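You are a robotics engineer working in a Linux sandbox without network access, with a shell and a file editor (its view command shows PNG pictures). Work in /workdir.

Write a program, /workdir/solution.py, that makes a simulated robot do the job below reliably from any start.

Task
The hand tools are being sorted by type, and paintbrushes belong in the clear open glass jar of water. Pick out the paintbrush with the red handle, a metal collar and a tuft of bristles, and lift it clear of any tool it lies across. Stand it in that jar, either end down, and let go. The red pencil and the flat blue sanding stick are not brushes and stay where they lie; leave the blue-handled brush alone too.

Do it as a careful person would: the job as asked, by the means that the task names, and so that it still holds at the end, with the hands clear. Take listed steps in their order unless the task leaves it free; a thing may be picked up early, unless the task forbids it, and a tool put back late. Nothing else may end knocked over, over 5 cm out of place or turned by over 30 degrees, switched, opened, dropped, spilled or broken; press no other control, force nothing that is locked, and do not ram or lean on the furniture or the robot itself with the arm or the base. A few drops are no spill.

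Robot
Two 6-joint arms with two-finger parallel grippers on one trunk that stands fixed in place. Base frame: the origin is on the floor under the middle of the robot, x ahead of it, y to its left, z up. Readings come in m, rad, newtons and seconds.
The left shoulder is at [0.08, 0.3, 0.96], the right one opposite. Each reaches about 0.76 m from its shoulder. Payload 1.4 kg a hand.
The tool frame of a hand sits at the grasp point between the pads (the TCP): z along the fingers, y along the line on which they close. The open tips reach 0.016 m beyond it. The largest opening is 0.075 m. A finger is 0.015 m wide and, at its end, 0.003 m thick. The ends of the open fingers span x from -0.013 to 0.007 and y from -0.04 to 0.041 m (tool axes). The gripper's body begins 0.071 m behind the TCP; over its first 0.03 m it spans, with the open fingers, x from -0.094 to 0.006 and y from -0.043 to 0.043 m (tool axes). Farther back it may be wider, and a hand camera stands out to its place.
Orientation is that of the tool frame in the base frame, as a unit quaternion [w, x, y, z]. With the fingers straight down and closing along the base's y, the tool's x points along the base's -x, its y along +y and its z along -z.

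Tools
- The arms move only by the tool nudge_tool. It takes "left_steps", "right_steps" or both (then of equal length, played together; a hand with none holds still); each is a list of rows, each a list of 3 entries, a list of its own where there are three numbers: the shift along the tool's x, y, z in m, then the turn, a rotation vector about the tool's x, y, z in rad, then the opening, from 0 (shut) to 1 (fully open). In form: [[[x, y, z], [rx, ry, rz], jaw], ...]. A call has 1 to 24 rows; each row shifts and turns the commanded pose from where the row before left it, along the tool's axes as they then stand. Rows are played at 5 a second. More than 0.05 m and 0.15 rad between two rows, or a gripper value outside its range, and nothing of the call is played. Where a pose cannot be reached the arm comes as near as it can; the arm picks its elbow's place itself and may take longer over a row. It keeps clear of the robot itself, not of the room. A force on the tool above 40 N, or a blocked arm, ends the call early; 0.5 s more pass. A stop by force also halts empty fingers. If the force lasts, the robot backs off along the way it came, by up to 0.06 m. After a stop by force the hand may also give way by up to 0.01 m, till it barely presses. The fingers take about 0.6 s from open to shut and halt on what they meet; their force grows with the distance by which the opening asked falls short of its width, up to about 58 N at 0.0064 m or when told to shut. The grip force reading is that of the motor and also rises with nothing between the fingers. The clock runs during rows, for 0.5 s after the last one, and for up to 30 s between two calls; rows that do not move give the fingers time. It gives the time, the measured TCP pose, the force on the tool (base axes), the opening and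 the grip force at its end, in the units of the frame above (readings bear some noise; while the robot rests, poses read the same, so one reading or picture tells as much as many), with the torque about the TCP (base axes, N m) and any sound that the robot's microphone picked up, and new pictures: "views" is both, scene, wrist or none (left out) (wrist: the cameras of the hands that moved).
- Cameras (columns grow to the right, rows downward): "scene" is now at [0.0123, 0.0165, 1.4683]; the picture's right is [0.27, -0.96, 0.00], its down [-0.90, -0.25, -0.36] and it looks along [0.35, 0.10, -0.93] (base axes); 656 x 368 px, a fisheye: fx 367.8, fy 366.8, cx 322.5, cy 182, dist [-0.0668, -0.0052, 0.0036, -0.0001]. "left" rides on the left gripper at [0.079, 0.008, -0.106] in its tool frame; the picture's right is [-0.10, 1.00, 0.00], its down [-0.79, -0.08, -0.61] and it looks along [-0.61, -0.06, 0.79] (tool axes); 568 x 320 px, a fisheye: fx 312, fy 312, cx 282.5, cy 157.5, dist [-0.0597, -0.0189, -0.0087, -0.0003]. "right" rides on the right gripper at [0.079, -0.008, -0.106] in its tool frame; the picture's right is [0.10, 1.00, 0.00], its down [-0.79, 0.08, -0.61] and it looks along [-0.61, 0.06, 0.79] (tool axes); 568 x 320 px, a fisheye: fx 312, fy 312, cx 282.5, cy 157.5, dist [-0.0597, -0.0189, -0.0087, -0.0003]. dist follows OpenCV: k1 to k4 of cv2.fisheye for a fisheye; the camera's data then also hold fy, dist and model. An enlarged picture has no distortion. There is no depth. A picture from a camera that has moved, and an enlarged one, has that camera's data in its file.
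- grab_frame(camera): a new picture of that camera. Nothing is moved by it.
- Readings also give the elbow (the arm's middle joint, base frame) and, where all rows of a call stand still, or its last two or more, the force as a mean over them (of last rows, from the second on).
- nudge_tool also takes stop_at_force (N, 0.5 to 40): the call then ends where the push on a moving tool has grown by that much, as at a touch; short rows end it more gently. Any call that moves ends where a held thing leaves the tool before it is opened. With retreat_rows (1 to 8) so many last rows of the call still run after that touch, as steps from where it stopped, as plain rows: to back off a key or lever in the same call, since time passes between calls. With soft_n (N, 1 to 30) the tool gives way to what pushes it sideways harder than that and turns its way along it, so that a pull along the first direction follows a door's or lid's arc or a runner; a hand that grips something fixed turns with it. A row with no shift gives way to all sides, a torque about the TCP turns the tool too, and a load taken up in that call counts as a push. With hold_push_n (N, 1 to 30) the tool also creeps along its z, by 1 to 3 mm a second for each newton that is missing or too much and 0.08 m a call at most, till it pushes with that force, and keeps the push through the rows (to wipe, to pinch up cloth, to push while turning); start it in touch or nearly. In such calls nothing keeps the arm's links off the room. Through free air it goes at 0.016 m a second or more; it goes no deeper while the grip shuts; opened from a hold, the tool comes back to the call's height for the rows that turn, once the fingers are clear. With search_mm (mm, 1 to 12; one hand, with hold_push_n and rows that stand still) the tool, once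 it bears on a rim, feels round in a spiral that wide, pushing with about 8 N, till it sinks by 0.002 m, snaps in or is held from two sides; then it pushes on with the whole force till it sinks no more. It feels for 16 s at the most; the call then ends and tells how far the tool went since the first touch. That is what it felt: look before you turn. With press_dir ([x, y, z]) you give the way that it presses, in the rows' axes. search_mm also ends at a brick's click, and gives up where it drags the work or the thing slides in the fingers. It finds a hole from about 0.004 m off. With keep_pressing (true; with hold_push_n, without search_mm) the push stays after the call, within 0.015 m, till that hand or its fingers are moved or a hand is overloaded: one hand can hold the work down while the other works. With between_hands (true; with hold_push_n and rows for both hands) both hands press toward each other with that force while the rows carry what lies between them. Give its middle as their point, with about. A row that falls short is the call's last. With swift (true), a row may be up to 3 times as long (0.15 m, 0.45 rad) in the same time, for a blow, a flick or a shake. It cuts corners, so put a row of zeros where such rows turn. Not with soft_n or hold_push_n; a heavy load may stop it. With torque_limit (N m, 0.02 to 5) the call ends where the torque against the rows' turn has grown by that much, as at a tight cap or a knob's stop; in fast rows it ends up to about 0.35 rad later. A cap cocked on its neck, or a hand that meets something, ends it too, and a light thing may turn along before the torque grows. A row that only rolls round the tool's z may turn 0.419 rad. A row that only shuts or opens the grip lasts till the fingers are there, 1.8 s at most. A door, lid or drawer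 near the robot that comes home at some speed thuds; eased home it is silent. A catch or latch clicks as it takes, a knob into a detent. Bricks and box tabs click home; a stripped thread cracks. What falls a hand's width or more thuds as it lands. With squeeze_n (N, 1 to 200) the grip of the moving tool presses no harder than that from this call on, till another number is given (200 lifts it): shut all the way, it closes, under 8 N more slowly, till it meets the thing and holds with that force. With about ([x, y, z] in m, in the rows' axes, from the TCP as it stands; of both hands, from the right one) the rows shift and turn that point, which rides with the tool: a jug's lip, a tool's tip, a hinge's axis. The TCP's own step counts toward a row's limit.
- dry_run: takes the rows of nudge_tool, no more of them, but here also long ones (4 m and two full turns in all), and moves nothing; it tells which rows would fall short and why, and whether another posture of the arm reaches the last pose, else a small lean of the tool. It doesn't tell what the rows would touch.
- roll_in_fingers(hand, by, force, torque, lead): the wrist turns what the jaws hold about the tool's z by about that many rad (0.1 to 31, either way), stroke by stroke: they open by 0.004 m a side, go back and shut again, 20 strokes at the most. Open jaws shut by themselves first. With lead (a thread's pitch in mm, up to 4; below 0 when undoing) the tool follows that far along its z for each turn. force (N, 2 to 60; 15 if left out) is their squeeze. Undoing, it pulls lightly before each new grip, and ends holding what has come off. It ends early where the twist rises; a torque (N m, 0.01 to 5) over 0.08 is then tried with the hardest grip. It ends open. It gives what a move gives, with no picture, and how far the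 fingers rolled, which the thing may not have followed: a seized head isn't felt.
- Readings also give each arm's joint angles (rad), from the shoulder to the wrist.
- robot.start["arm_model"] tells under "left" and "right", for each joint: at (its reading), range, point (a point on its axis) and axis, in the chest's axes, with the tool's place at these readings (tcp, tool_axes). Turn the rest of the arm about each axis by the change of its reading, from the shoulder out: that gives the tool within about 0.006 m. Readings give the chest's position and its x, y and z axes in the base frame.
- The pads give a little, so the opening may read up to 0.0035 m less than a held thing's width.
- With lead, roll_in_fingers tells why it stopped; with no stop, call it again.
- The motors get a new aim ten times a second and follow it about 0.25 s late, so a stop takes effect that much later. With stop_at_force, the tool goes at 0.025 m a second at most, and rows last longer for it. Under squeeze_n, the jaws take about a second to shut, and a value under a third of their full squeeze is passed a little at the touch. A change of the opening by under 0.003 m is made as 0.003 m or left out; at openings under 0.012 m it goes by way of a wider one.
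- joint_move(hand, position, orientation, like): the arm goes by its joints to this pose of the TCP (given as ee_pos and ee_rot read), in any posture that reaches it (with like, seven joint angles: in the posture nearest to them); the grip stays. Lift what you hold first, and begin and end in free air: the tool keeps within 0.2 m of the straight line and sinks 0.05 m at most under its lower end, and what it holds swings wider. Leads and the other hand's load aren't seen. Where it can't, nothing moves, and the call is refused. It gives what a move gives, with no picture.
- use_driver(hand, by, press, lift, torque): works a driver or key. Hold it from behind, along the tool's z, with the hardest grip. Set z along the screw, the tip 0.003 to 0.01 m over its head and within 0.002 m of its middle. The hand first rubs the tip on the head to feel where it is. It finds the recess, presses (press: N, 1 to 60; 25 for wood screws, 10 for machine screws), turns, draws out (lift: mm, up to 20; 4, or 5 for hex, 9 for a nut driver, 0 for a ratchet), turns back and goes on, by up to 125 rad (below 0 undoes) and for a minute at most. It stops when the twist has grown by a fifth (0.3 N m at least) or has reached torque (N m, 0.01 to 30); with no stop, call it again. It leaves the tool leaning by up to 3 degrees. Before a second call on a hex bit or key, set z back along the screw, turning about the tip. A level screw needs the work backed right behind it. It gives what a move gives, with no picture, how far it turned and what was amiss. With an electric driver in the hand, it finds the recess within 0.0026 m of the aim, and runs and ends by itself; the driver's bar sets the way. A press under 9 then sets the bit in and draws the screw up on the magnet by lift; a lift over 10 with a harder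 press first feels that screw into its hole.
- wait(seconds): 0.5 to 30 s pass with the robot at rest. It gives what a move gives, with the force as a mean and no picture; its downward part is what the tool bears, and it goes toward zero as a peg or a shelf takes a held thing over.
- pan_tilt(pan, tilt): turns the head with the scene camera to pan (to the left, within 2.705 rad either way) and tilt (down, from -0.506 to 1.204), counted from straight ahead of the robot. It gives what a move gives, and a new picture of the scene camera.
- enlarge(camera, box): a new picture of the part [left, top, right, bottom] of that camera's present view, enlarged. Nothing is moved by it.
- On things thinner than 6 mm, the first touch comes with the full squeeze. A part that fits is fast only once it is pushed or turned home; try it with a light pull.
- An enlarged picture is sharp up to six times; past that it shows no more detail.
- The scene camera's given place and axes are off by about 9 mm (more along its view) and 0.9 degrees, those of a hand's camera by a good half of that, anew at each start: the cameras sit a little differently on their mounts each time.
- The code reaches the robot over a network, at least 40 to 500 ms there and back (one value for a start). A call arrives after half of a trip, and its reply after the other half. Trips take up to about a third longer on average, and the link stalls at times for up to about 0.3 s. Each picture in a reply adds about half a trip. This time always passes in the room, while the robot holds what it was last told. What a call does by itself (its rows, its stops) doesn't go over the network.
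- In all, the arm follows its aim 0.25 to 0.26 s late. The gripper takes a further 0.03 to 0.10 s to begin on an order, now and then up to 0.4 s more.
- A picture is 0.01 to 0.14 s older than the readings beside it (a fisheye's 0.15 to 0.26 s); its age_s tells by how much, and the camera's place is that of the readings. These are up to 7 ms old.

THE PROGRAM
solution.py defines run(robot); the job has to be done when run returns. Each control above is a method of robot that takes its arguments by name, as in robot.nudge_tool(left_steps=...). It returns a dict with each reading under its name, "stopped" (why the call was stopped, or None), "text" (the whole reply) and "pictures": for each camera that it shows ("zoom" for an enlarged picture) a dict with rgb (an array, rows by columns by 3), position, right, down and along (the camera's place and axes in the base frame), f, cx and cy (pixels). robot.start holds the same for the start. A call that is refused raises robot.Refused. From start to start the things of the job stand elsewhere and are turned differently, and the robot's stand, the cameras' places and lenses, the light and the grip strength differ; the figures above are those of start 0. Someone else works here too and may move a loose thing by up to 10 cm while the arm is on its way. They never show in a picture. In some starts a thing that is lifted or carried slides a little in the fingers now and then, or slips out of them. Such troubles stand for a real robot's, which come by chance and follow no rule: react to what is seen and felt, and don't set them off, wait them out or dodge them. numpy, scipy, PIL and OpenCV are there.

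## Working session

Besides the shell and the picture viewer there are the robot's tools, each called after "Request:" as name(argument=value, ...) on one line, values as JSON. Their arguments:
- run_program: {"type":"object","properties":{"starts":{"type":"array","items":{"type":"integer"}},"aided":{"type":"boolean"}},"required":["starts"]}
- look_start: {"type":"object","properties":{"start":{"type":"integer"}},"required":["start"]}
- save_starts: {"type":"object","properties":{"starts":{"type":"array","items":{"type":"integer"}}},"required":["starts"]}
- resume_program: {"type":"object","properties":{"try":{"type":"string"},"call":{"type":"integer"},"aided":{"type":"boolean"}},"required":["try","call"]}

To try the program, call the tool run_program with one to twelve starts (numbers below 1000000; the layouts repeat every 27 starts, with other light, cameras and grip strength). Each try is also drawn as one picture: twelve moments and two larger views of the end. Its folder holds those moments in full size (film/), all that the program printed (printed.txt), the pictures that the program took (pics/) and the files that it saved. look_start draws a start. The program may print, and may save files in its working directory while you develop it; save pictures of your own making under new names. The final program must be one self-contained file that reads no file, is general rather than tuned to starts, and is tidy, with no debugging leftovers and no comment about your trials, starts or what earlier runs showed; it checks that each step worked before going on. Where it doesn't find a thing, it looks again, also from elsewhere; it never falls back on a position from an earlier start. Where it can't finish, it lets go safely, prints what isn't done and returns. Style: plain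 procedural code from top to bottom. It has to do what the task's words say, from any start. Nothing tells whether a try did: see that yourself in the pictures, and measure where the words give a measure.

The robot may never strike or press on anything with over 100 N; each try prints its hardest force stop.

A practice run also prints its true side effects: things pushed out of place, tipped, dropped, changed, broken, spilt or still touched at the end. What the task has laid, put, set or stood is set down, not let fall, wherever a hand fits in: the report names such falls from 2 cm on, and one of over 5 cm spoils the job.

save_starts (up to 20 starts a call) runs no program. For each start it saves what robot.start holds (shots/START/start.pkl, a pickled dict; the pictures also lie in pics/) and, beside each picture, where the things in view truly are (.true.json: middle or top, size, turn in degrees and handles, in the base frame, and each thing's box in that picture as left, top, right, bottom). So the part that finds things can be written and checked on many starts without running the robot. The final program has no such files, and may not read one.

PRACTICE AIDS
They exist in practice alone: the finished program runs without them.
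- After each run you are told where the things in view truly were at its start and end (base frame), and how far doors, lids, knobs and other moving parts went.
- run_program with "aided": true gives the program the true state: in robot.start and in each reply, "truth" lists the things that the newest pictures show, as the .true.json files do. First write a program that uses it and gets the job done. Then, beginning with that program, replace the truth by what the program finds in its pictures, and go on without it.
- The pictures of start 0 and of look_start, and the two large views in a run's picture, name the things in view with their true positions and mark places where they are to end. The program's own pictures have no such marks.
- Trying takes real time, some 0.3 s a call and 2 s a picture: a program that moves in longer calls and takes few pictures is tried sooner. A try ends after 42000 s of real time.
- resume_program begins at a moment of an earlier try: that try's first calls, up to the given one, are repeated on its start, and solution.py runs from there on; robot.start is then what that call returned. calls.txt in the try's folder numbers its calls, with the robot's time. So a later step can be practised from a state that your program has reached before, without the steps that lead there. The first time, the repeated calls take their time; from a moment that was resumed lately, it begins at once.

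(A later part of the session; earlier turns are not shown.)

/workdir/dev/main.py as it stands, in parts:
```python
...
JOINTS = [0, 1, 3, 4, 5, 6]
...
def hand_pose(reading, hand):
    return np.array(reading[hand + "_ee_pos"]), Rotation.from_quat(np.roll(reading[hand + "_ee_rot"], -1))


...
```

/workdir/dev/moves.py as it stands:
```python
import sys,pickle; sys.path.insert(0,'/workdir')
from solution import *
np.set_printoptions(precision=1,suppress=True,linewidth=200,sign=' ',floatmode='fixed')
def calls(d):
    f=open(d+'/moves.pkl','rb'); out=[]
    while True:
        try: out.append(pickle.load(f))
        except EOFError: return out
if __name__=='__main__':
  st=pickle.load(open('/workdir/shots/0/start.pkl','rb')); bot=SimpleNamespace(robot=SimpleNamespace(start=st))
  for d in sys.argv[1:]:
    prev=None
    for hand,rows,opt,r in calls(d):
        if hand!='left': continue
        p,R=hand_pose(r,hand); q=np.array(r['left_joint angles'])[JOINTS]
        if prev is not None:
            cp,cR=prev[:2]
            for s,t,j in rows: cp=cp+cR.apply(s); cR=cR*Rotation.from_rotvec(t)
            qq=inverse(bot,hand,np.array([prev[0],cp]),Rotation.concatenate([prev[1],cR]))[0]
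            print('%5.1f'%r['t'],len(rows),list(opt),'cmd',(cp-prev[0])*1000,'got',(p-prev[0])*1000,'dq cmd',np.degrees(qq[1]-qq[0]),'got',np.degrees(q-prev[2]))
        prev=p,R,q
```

```bash
cd /workdir; tac runs/011_start60/log.txt | sed '/shut/q' | tac | sed -n '6,16p' | cut -c1-130; python3 - <<'E'
import sys; sys.path.insert(0,'dev')
from moves import *
np.set_printoptions(precision=3,floatmode='maxprec')
for hand,rows,opt,r in calls('runs/011_start60'):
    if 140<r['t']<175: print(hand,r['t'],len(rows),hand_pose(r,hand)[0],np.degrees(np.array(r[hand+'_joint angles'])[JOINTS]).round(),r['text'][:110].replace('\n',' '))
E
```

```text
  stand right [-0.5   0.87  0.  ] [ 0.23  0.65 -0.72] room 0.44 view 0.022 broadside 0.42 gap 0.023
  watch left [280.  20.] room 0.42 view 0.039 crossing 0.92 apart 0.077
  move left 156.6 [0.558  0.0471 0.9588] [0.0309 0.0989 0.0086] 0.1289
  move left 157.3 [0.558  0.047  0.9587] [0.0309 0.0988 0.0085] 0.1288
  move left 158.1 [0.558  0.0468 0.9586] [0.0309 0.0986 0.0084] 0.1286
  move left 158.9 [0.5577 0.0469 0.9589] [0.0306 0.0987 0.0087] 0.1286
  move left 159.7 [0.5577 0.0468 0.9588] [0.0306 0.0986 0.0086] 0.1285
  move left 160.4 [0.5577 0.0467 0.9588] [0.0306 0.0985 0.0086] 0.1282
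  move left 164.6 [0.3382 0.4173 0.9688] [-0.0018 -0.0027 -0.0012] 0.0042
  rim [ 0.559 -0.201  0.87 ] 0.85
  stand right [-0.5   0.87  0.  ] [ 0.23  0.65 -0.72] room 0.43 view 0.023 broadside 0.43 gap 0.023
right 140.2 5 [ 0.53  -0.022  0.815] [ 30.  56.  60.  39.  83. -16.] t: 140.2 left_ee_pos: [0.3406, 0.4182, 0.9683] left_ee_rot: [0.0, 0.003, 1.0, -0.004] left_wrist_force: [2.8, 
right 141.7 3 [ 0.534 -0.017  0.815] [ 30.  56.  60.  38.  83. -16.] t: 141.7 left_ee_pos: [0.3405, 0.4182, 0.9683] left_ee_rot: [0.0, 0.003, 1.0, -0.004] left_wrist_force: [2.9, 
right 143.5 6 [ 0.534 -0.016  0.814] [ 30.  57.  59.  39.  83. -16.] t: 143.5 left_ee_pos: [0.3405, 0.4183, 0.9683] left_ee_rot: [0.0, 0.003, 1.0, -0.004] left_wrist_force: [1.6, 
right 144.9 3 [ 0.535 -0.015  0.814] [ 30.  58.  58.  39.  83. -15.] t: 144.9 left_ee_pos: [0.3405, 0.4183, 0.9683] left_ee_rot: [0.0, 0.003, 1.0, -0.004] left_wrist_force: [1.0, 
right 147.7 11 [ 0.5   -0.034  0.921] [ 30.  44.  58.  55.  83. -15.] t: 147.7 left_ee_pos: [0.3404, 0.4186, 0.9686] left_ee_rot: [0.0, 0.003, 1.0, -0.004] left_wrist_force: [2.3, 
left 155.8 16 [ 0.558  0.047  0.959] [ 22.  54.  34.  63.  65. -34.] t: 155.8 left_ee_pos: [0.5582, 0.0473, 0.9588] left_ee_rot: [0.26, 0.487, 0.813, -0.186] left_wrist_force: [-1
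left 156.6 4 [ 0.558  0.047  0.959] [ 22.  54.  34.  63.  65. -34.] t: 156.6 left_ee_pos: [0.558, 0.0471, 0.9588] left_ee_rot: [0.26, 0.487, 0.813, -0.186] left_wrist_force: [-1.
left 157.3 4 [ 0.558  0.047  0.959] [ 22.  54.  34.  63.  65. -34.] t: 157.3 left_ee_pos: [0.558, 0.047, 0.9587] left_ee_rot: [0.26, 0.487, 0.813, -0.186] left_wrist_force: [-1.2
left 158.1 4 [ 0.558  0.047  0.959] [ 22.  54.  34.  63.  65. -34.] t: 158.1 left_ee_pos: [0.558, 0.0468, 0.9586] left_ee_rot: [0.26, 0.487, 0.813, -0.186] left_wrist_force: [-2.
left 158.9 4 [ 0.558  0.047  0.959] [ 22.  54.  34.  63.  65. -34.] t: 158.9 left_ee_pos: [0.5577, 0.0469, 0.9589] left_ee_rot: [0.26, 0.487, 0.813, -0.186] left_wrist_force: [-2
left 159.7 4 [ 0.558  0.047  0.959] [ 22.  54.  34.  63.  65. -34.] t: 159.7 left_ee_pos: [0.5577, 0.0468, 0.9588] left_ee_rot: [0.26, 0.487, 0.813, -0.186] left_wrist_force: [-3
left 160.4 4 [ 0.558  0.047  0.959] [ 22.  54.  34.  63.  65. -34.] t: 160.4 left_ee_pos: [0.5577, 0.0467, 0.9588] left_ee_rot: [0.26, 0.488, 0.812, -0.186] left_wrist_force: [-2
left 163.7 13 [ 0.356  0.4    0.951] [-17.  20.  88.  74.  87. -22.] t: 163.7 left_ee_pos: [0.3562, 0.4, 0.9506] left_ee_rot: [-0.009, 0.041, 0.999, -0.03] left_wrist_force: [7.6,
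left 164.6 2 [ 0.338  0.417  0.969] [-20.  16.  89.  75.  90. -20.] t: 164.6 left_ee_pos: [0.3382, 0.4173, 0.9688] left_ee_rot: [-0.003, -0.001, 1.0, -0.002] left_wrist_force: [1
right 169.4 21 [ 0.506 -0.313  0.946] [-8. 40. 58. 79. 88. 81.] t: 169.4 left_ee_pos: [0.3378, 0.4173, 0.9691] left_ee_rot: [-0.003, -0.001, 1.0, -0.002] left_wrist_force: [0
```

```bash
cd /workdir; ls; ls dev; wc -l dev/main.py; cat dev/build.sh; cat dev/ed.py; sed -n 1,400p dev/main.py
```

```text
dev
m.png
pics
runs
shots
solution.py
start0
base.py
build.sh
data.py
ed.py
harness.py
kin.py
kin2.py
main.py
mont.py
moves.py
pics.py
sol_v1.py
t1.py
t2.py
t3.py
t4.py
vis.py
839 dev/main.py
#!/bin/bash
cd /workdir
if [ "$1" = final ]; then grep -v '# DEBUG' dev/main.py > solution.py
elif [ -n "$1" ]; then cat dev/main.py dev/harness.py > solution.py; echo "MODES = $1" >> solution.py
else cp dev/main.py solution.py; fi
python3 -c "import solution"
F='/workdir/dev/main.py'
s=open(F).read()
def rep(a,b,n=1):
    global s
    assert s.count(a)>=1,a
    s=s.replace(a,b) if n==0 else s.replace(a,b,n)
def between(a,b,new):
    global s
    i=s.index(a); j=s.index(b,i) if b else len(s)
    s=s[:i]+new+s[j:]
def save(): open(F,'w').write(s)
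"""Pick up the red paintbrush and stand it in the glass jar of water.

The head camera finds brush and jar, and the camera of the picking hand guides
the grip. Over the jar, the head camera and the other hand's camera together
measure where the brush hangs, so that it is lowered to the jar's bottom before
the fingers open. Lengths are in metres, places in the base frame.
"""
from itertools import product
from types import SimpleNamespace

import cv2
import numpy as np
from scipy.optimize import minimize
from scipy.spatial.transform import Rotation

X, Y, UP = np.eye(3)
OTHER = {"left": "right", "right": "left"}
SIDE = {"left": 1, "right": -1}

BENCH = 0.80                    # height of the bench top
LYING = BENCH + 0.007           # height of the axis of a brush that lies there
RIM = BENCH + 0.070             # height of the jar's rim
RIM_RADIUS, JAR_RADIUS = 0.0295, 0.033
HANDLE, HEAD = 0.131, 0.043     # lengths of the red handle, and of collar plus tuft

LEAN = np.radians(27)           # the brush is set down leaning, close to how it will rest
FOOT_HEIGHT, FOOT_OFFSET = BENCH + 0.006, 0.017
HOVER, AIM = 0.06, 0.02         # heights of the brush's low end over the rim on arriving and for aiming
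FINGERTIP, PINCH = 0.016, 0.008  # how far beyond the TCP the fingers end, and hold the handle
OPEN, WIDE, STRADDLE, NARROW, SHUT = 1.0, 0.6, 0.4, 0.17, 0.0
ATTEMPTS = 8

JOINTS = [0, 1, 3, 4, 5, 6]
RING = RIM_RADIUS * np.array([[np.cos(a), np.sin(a), 0] for a in np.radians(range(0, 360, 6))])
# Spheres that enclose a hand (x, y, z, radius in its tool frame), the fingertips first.
HAND = np.array([
    [0, 0, 0.002, 0.014], [-0.022, 0, -0.035, 0.03], [-0.044, 0, -0.09, 0.04],
    [-0.08, 0.03, -0.085, 0.024], [-0.08, -0.03, -0.085, 0.024],
    [-0.008, 0.03, -0.085, 0.024], [-0.008, -0.03, -0.085, 0.024],
    [0.085, 0, -0.114, 0.018], [0.055, 0, -0.12, 0.01], [0.025, 0, -0.126, 0.01],
    [-0.044, 0, -0.166, 0.055]])
def log(*a): open("log.txt", "a").write(" ".join(map(str, a)).replace("np.float64", "") + "\n")  # DEBUG


# ---------------------------------------------------------------- pictures

def unit(vector):
    return vector / np.linalg.norm(vector, axis=-1, keepdims=True)


def project(picture, points):
    """Pixels at which a picture shows these points."""
    local = (points - picture["position"]) @ np.c_[picture["right"], picture["down"], picture["along"]]
    side = np.linalg.norm(local[..., :2], axis=-1, keepdims=True) + 1e-9
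    angle = np.minimum(np.arctan2(side, local[..., 2:]), 1.3)
    if "dist" in picture:
        radius = angle * np.polyval([*picture["dist"][::-1], 1], angle ** 2)
    else:
        radius = np.tan(angle)
    focal = [picture["f"], picture.get("fy", picture["f"])]
    return local[..., :2] / side * radius * focal + [picture["cx"], picture["cy"]]


def sample(image, picture, points):
    """Values of an image at a grid of points; zero outside of it."""
    return cv2.remap(image, project(picture, points).astype(np.float32), None, cv2.INTER_LINEAR)


def moved_camera(picture, old, new, turn):
    """The picture's camera, carried along as the point old goes to new and turns."""
    axes = {name: turn.apply(picture[name]) for name in ("right", "down", "along")}
    return dict(picture, position=new + turn.apply(picture["position"] - old), **axes)


def plane_grid(middle, first, second, half, step):
    ticks = np.arange(-half, half + step / 2, step)
    return middle + ticks[None, :, None] * first + ticks[:, None, None] * second


def colour_mix(picture, weights):
    """A mix of the logarithms of red, green and blue, with the colour cast taken out."""
    mix = np.log(cv2.GaussianBlur(picture["rgb"].astype(np.float32), (0, 0), 0.7) + 10) @ np.float32(weights)
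    return mix - np.median(mix)


def redness(picture):
    return colour_mix(picture, [1, -2, 1])


def green_lines(picture, place):
    """How much each pixel looks like the green edge of glass at that place."""
    millimetre = picture["f"] * 0.001 / np.linalg.norm(place - picture["position"])
    green = np.clip(-redness(picture), -0.05, 0.25)
    lines = cv2.GaussianBlur(green, (0, 0), millimetre) - cv2.GaussianBlur(green, (0, 0), 3.5 * millimetre)
    return np.clip(lines / 0.04, -1, 1)


def find_rim(picture, around, half):
    """The likeliest middle of the jar's rim near a place, and how clear the ring is (0 to 1)."""
    grid = plane_grid(np.r_[around[:2], RIM], X, Y, half + 0.035, 0.001)
    ring = np.zeros((71, 71), np.float32)
    np.add.at(ring, tuple(np.rint(RING[:, :2].T * 1000).astype(int) + 35), 1 / len(RING))
    score = cv2.filter2D(sample(green_lines(picture, around), picture, grid), -1, ring)[35:-35, 35:-35]
    best = np.unravel_index(score.argmax(), score.shape)
    return grid[35:-35, 35:-35][best], score[best]


def align_on_rim(picture, rim):
    """A hand's picture with its camera corrected to show the rim where it is, or None."""
    lines = green_lines(picture, rim)
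    sight = unit(rim - picture["position"])
    side = unit(np.cross(sight, UP))
    axes = np.array([side, np.cross(side, sight), sight])

    def seen_as(fit):
        return rim + 0.01 * fit[:3] @ axes, Rotation.from_rotvec(0.05 * fit[3:] @ [side, np.cross(UP, side)])

    def cost(fit):
        middle, tilt = seen_as(fit)
        return 0.008 * fit[2:] @ fit[2:] - sample(lines, picture, middle + tilt.apply(RING)[None]).mean()

    grid = plane_grid(rim, axes[0], axes[1], 0.07, 0.001)
    simplex = np.r_[[np.zeros(5)], np.diag([0.1, 0.1, 0.7, 0.5, 0.5])]
    fits = []
    for pitch in range(-2, 3):
        ring = seen_as(np.array([0, 0, 0, pitch, 0]))[1].apply(RING[::2])
        score = sum(sample(lines, picture, grid + point) for point in ring)
        guess = np.r_[axes @ (grid[np.unravel_index(score.argmax(), score.shape)] - rim) * 100, pitch, 0]
        fits.append(minimize(cost, guess, method="Nelder-Mead", options={"initial_simplex": guess + simplex, "xatol": 0.02}))
    best = min(fits, key=lambda fit: fit.fun)
    middle, tilt = seen_as(best.x)
    log("  align", np.round(-best.fun, 2), best.x.round(2))  # DEBUG
    return moved_camera(picture, middle, rim, tilt.inv()) if best.fun < -0.33 else None


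def find_red_bars(picture, middle, first, second, half):
    """Straight red things, taken to lie in the given plane: each as its two ends, both ways round."""
    step = 0.0007
    red = sample(redness(picture), picture, plane_grid(middle, first, second, half, step)) > 0.33
    spots = np.argwhere(red)[:, ::-1] * step - half
    free = np.ones(len(spots), bool)
    normals = [np.array([np.cos(a), np.sin(a)]) for a in np.radians(np.arange(0, 180, 1.5))]
    bars = []
    for _ in range(10):
        if free.sum() < 120:
            break
        votes = [np.convolve(np.bincount(((spots[free] @ normal + 2 * half) / 0.002).astype(int), minlength=3),
                             np.ones(3), "same") for normal in normals]
        best = np.argmax([vote.max() for vote in votes])
        across = normals[best]
        along = np.array([-across[1], across[0]])
        centre = across * ((votes[best].argmax() + 0.5) * 0.002 - 2 * half)
        for _ in range(3):
            band = np.flatnonzero(np.abs((spots - centre) @ across) < 0.0055)
            band = band[np.argsort(spots[band] @ along)]
            runs = np.split(band, np.flatnonzero(np.diff(spots[band] @ along) > 0.01) + 1)
            run = max(runs, key=lambda indices: free[indices].sum())
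            centre = spots[run].mean(0)
            along, across = np.linalg.eigh((spots[run] - centre).T @ (spots[run] - centre))[1].T[::-1]
        reach = (spots[run] - centre) @ along
        if np.ptp(reach) > 0.02 and free[run].mean() > 0.6:
            ends = middle + (centre + np.outer([reach.min(), reach.max()], along)) @ [first, second]
            bars += [ends, ends[::-1]]
        free[run] = False
    return bars


def brush_marks(picture, bar):
    """Whether a red bar tapers to its first end, and whether a tuft lies beyond its second."""
    axis = unit(bar[1] - bar[0])
    across = np.arange(-0.009, 0.0091, 0.0005)[:, None, None] * unit(np.cross(axis, bar[0] - picture["position"]))

    def strip(image, end, start, stop):
        return sample(image, picture, end + np.arange(start, stop, 0.0005)[:, None] * axis + across)

    red = redness(picture)
    thin, thick = (np.percentile((strip(red, bar[0], start, start + 0.016) > 0.33).sum(0), 75)
                   for start in (0.002, 0.045))
    brown = strip(colour_mix(picture, [1, 0, -1]), bar[1], 0.029, 0.037).mean(1)
    tuft = brown[15:22].mean() - max(brown[:7].mean(), brown[-7:].mean())
    if __debug__: brush_marks.last = (thin, thick, round(float(tuft), 2))  # DEBUG
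    return bool(0 < thin < 0.75 * thick), bool(tuft > 0.15)


def clutter(picture, point, axis):
    """How much of the ground where the fingers would land is taken by other red or blue tools."""
    across = np.r_[-0.018:-0.0055:0.001, 0.006:0.0185:0.001][:, None, None] * np.cross(UP, axis)
    ground = point + np.arange(-0.012, 0.0121, 0.001)[:, None] * axis + across
    blue = sample(colour_mix(picture, [-1, 0, 1]), picture, ground) > 0.6
    return np.mean(blue | (sample(redness(picture), picture, ground) > 0.33))


def fingertip_error(picture, position, rotation, opening):
    """How far a hand's camera shows its fingertips off their true place (tool axes), or None."""
    half, step = 0.055, 0.0005
    tool_x, tool_y, tool_z = rotation.as_matrix().T
    grid = plane_grid(position + FINGERTIP * tool_z, tool_y, -tool_x, half, step)[:-40]
    light = sample(cv2.GaussianBlur(picture["rgb"].max(2), (0, 0), 1), picture, grid)
    dark = (light < 1.5 * np.percentile(light[-10:], 15)).astype(np.uint8)
    count, labels, stats, _ = cv2.connectedComponentsWithStats(cv2.morphologyEx(dark, cv2.MORPH_OPEN, np.ones((3, 3))))
    fingers = [label for label in range(1, count) if label in labels[-1] and stats[label, 4] > 300]
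    if len(fingers) != 2:
        return None
    tips = np.array([np.argwhere(labels[:stats[label, 1] + 4] == label).mean(0) for label in fingers]) * step - half
    log("  tips", tips.round(4).tolist(), opening)  # DEBUG
    if np.ptp(tips[:, 0]) > 0.003 or abs(np.ptp(tips[:, 1]) - opening - 0.0045) > 0.005:
        return None
    return np.array([-tips[:, 0].mean() - 0.004, tips[:, 1].mean(), 0])


# ---------------------------------------------------------------- arm geometry

def forward(bot, hand, angles):
    """For rows of joint angles: the tool's places and rotations, the joints' axes and places."""
    model, chest = bot.robot.start["arm_model"][hand], np.array(bot.robot.start["chest position"])
    turn, shift, axes, points = Rotation.identity(len(angles)), np.zeros(3), [], []
    for angle, joint in zip(angles.T, JOINTS):
        axis, point = unit(np.array(model["axis"][joint])), model["point"][joint] + chest
        axes.append(turn.apply(axis))
        points.append(turn.apply(point) + shift)
        turn = turn * Rotation.from_rotvec(np.outer(angle - model["at"][joint], axis))
        shift = points[-1] - turn.apply(point)
    tool = Rotation.from_matrix(np.transpose(model["tool_axes"]))
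    return turn.apply(model["tcp"] + chest) + shift, turn * tool, axes, points


def inverse(bot, hand, positions, rotations):
    """Joint angles for tool poses, and the room left to the joints' limits (-1 if out of reach)."""
    model = bot.robot.start["arm_model"][hand]
    low, high = np.array(model["range"])[JOINTS].T
    angles = np.tile(np.array(model["at"])[JOINTS], (len(positions), 1))
    for _ in range(30):
        tcp, tool, axes, points = forward(bot, hand, angles)
        error = np.c_[positions - tcp, 0.2 * (rotations * tool.inv()).as_rotvec()]
        rates = np.stack([np.c_[np.cross(axis, tcp - point), 0.2 * axis] for axis, point in zip(axes, points)], 1)
        change = np.linalg.solve(rates @ rates.transpose(0, 2, 1) + 1e-4 * np.eye(6), rates @ error[..., None])[..., 0]
        angles = np.clip(angles + change / np.maximum(1, np.abs(change).max(1, keepdims=True) / 0.4), low, high)
    room = np.minimum(angles - low, high - angles).min(1)
    return angles, np.where(np.linalg.norm(error, axis=1) < 0.001, room, -1)


def hand_spheres(positions, rotations):
    centres = positions[:, None] + HAND[:, :3] @ rotations.as_matrix().reshape(-1, 3, 3).transpose(0, 2, 1)
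    return np.dstack([centres, np.tile(HAND[:, 3], (len(centres), 1))])


def arm_spheres(bot, hand, angles):
    positions, rotations, _, points = forward(bot, hand, angles)
    forearm = [np.c_[points[3] + part * (points[2] - points[3]), np.full(len(angles), 0.05)] for part in (0, 0.25, 0.5, 0.75)]
    return np.concatenate([hand_spheres(positions, rotations), np.stack(forearm, 1)], 1)


def bench_gap(spheres):
    return (spheres[..., 2] - spheres[..., 3]).min(-1) - BENCH


def jar_gap(spheres, rim):
    beside = np.linalg.norm(spheres[..., :2] - rim[:2], axis=-1) - JAR_RADIUS
    return (np.hypot(beside.clip(0), (spheres[..., 2] - RIM).clip(0)) - spheres[..., 3]).min(-1)


def sight_gap(spheres, eyes, targets):
    """By how much the lines of sight from eyes to targets miss the spheres."""
    eyes = np.reshape(eyes, (-1, 1, 3))
    sight, centres = np.reshape(targets, (-1, 1, 3)) - eyes, spheres[..., :3] - eyes
    part = ((centres * sight).sum(-1) / (sight * sight).sum(-1)).clip(0, 1)
    return (np.linalg.norm(centres - part[..., None] * sight, axis=-1) - spheres[..., 3]).min(-1)


# ---------------------------------------------------------------- moving

def hand_pose(reading, hand):
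    return np.array(reading[hand + "_ee_pos"]), Rotation.from_quat(np.roll(reading[hand + "_ee_rot"], -1))


def joint_angles(bot, hand):
    return np.array(bot.now[hand + "_joint angles"])[JOINTS]


def play(bot, hand, steps, **options):
    """Play (shift, turn) steps with the jaws as last set; False if the robot stopped them."""
    rows = [[list(map(float, shift)), list(map(float, turn)), bot.jaw[hand]] for shift, turn in steps]
    for first in range(0, len(rows), 24):
        bot.now = bot.robot.nudge_tool(**{hand + "_steps": rows[first:first + 24]}, **options)
        __import__("pickle").dump((hand, rows[first:first + 24], options, {k: v for k, v in bot.now.items() if k != "pictures"}), open("moves.pkl", "ab"))  # DEBUG
        if bot.now["stopped"]:
            print(f"The {hand} hand was stopped: {bot.now['stopped']}")
            return False
    return True


def set_jaws(bot, hand, opening, rows=3, **options):
    bot.jaw[hand] = opening
    return play(bot, hand, [(np.zeros(3), np.zeros(3))] * rows, **options)


def follow(bot, hand, poses, step):
    """Go through the poses in straight lines."""
    position, rotation = hand_pose(bot.now, hand)
    steps = []
    for next_position, next_rotation in poses:
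        shift, turn = next_position - position, (rotation.inv() * next_rotation).as_rotvec()
        count = 1 + int(max(np.linalg.norm(shift) / step, np.linalg.norm(turn) / 0.13))
        for row in range(count):
            steps.append(((rotation * Rotation.from_rotvec(turn * row / count)).inv().apply(shift / count), turn / count))
        position, rotation = next_position, next_rotation
    return play(bot, hand, steps)


def move(bot, hand, position, rotation, step=0.03, within=0.02):
    """Go straight to a pose and make up for the arm's sag and friction; False if it isn't reached."""
    for _ in range(6):
        if not follow(bot, hand, [(position, rotation)], step):
            return False
        here, facing = hand_pose(bot.now, hand)
        miss = np.linalg.norm(here - position) + 0.1 * (facing.inv() * rotation).magnitude()
        log("  move", hand, bot.now["t"], here, (here - position).round(4), round(miss, 4))  # DEBUG
        if miss < within:
            break
    return miss < 0.02


def travel(bot, hand, position, rotation, tip=None):
    """Go a long way by the joints, in an arc that keeps the hand and a held brush above the jar."""
    start = joint_angles(bot, hand)
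    goal, room = inverse(bot, hand, position[None], rotation)
    if room[0] < 0:
        return False
    part = np.linspace(0, 1, 4 + int(np.abs(goal - start).max() / 0.09))[:, None]
    for rise in np.arange(0, 0.6, 0.05):
        positions, rotations, _, _ = forward(bot, hand, start + part * (goal - start) - rise * np.sin(np.pi * part) * np.eye(6)[1])
        height = bench_gap(hand_spheres(positions, rotations))
        if tip is not None:
            height = np.minimum(height, (positions + rotations.apply(tip))[:, 2] - BENCH)
        if height.min() >= min(height[0], height[-1], RIM - BENCH + 0.09) - 0.002:
            break
    if not follow(bot, hand, zip(positions[1:], rotations[1:]), 0.04):
        return False
    return np.linalg.norm(hand_pose(bot.now, hand)[0] - position) < 0.015 or move(bot, hand, position, rotation)


def raised(hand, positions):
    """Places above the height of the jar, and a little nearer to the shoulder for the sake of reach."""
    return positions * [1, 1, 0] + (RIM + 0.08) * UP + 0.04 * unit(([0.06, 0.3 * SIDE[hand], 0] - positions) * [1, 1, 0])


def lift(bot, hand):
    position, rotation = hand_pose(bot.now, hand)
    if position[2] > RIM + 0.05:
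        return True
    return follow(bot, hand, [(position + 0.03 * UP, rotation), (raised(hand, position), rotation)], 0.015)


def park(bot, hand):
    """Take an empty hand out to its side, off the head camera's view of the bench."""
    position = np.array([0.34, 0.42 * SIDE[hand], RIM + 0.1])
    if np.linalg.norm(hand_pose(bot.now, hand)[0] - position) > 0.03:
        lift(bot, hand)
        bot.jaw[hand] = OPEN
        travel(bot, hand, position, Rotation.from_rotvec(np.pi * Y))


def touch_bench(bot, hand):
    """Creep along the fingers until they rest on the bench; False if they don't get there."""
    for rows in (12, 5, 5, 5):
        before = hand_pose(bot.now, hand)[0]
        if not set_jaws(bot, hand, bot.jaw[hand], rows, hold_push_n=3):
            return False
        after = hand_pose(bot.now, hand)[0]
        log("  touch", after, (after - before).round(4), bot.now[hand + "_wrist_force"])  # DEBUG
        if before[2] - after[2] < 0.002 and after[2] < BENCH + FINGERTIP + 0.016:
            return True
    return False


def holds_brush(bot, hand):
    return bot.jaw[hand] == SHUT and 0.001 < bot.now[hand + "_grip_width"] < 0.0085


# ---------------------------------------------------------------- looking

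def turn_head(bot, pan, tilt):
    bot.now = bot.robot.pan_tilt(pan=pan, tilt=tilt)
    bot.head = bot.now["pictures"]["scene"]


def camera_at(bot, hand, position, rotation):
    """A hand's camera with the tool in that pose."""
    first_position, first_rotation = hand_pose(bot.robot.start, hand)
    return moved_camera(bot.robot.start["pictures"][hand], first_position, position, rotation * first_rotation.inv())


def close_up(bot, camera, point, radius):
    """An enlarged picture of what lies within the radius of a point."""
    view = bot.head if camera == "scene" else camera_at(bot, camera, *hand_pose(bot.now, camera))
    size = np.array(view["rgb"].shape[1::-1])
    half = np.clip(view["f"] * radius / np.linalg.norm(point - view["position"]), 55, size.min() / 2)
    middle = np.clip(project(view, point - bot.shift[camera] * (camera == "scene")), half, size - half)
    box = [int(edge) for edge in (*(middle - half), *(middle + half))]
    picture = bot.robot.enlarge(camera=camera, box=box)["pictures"]["zoom"]
```

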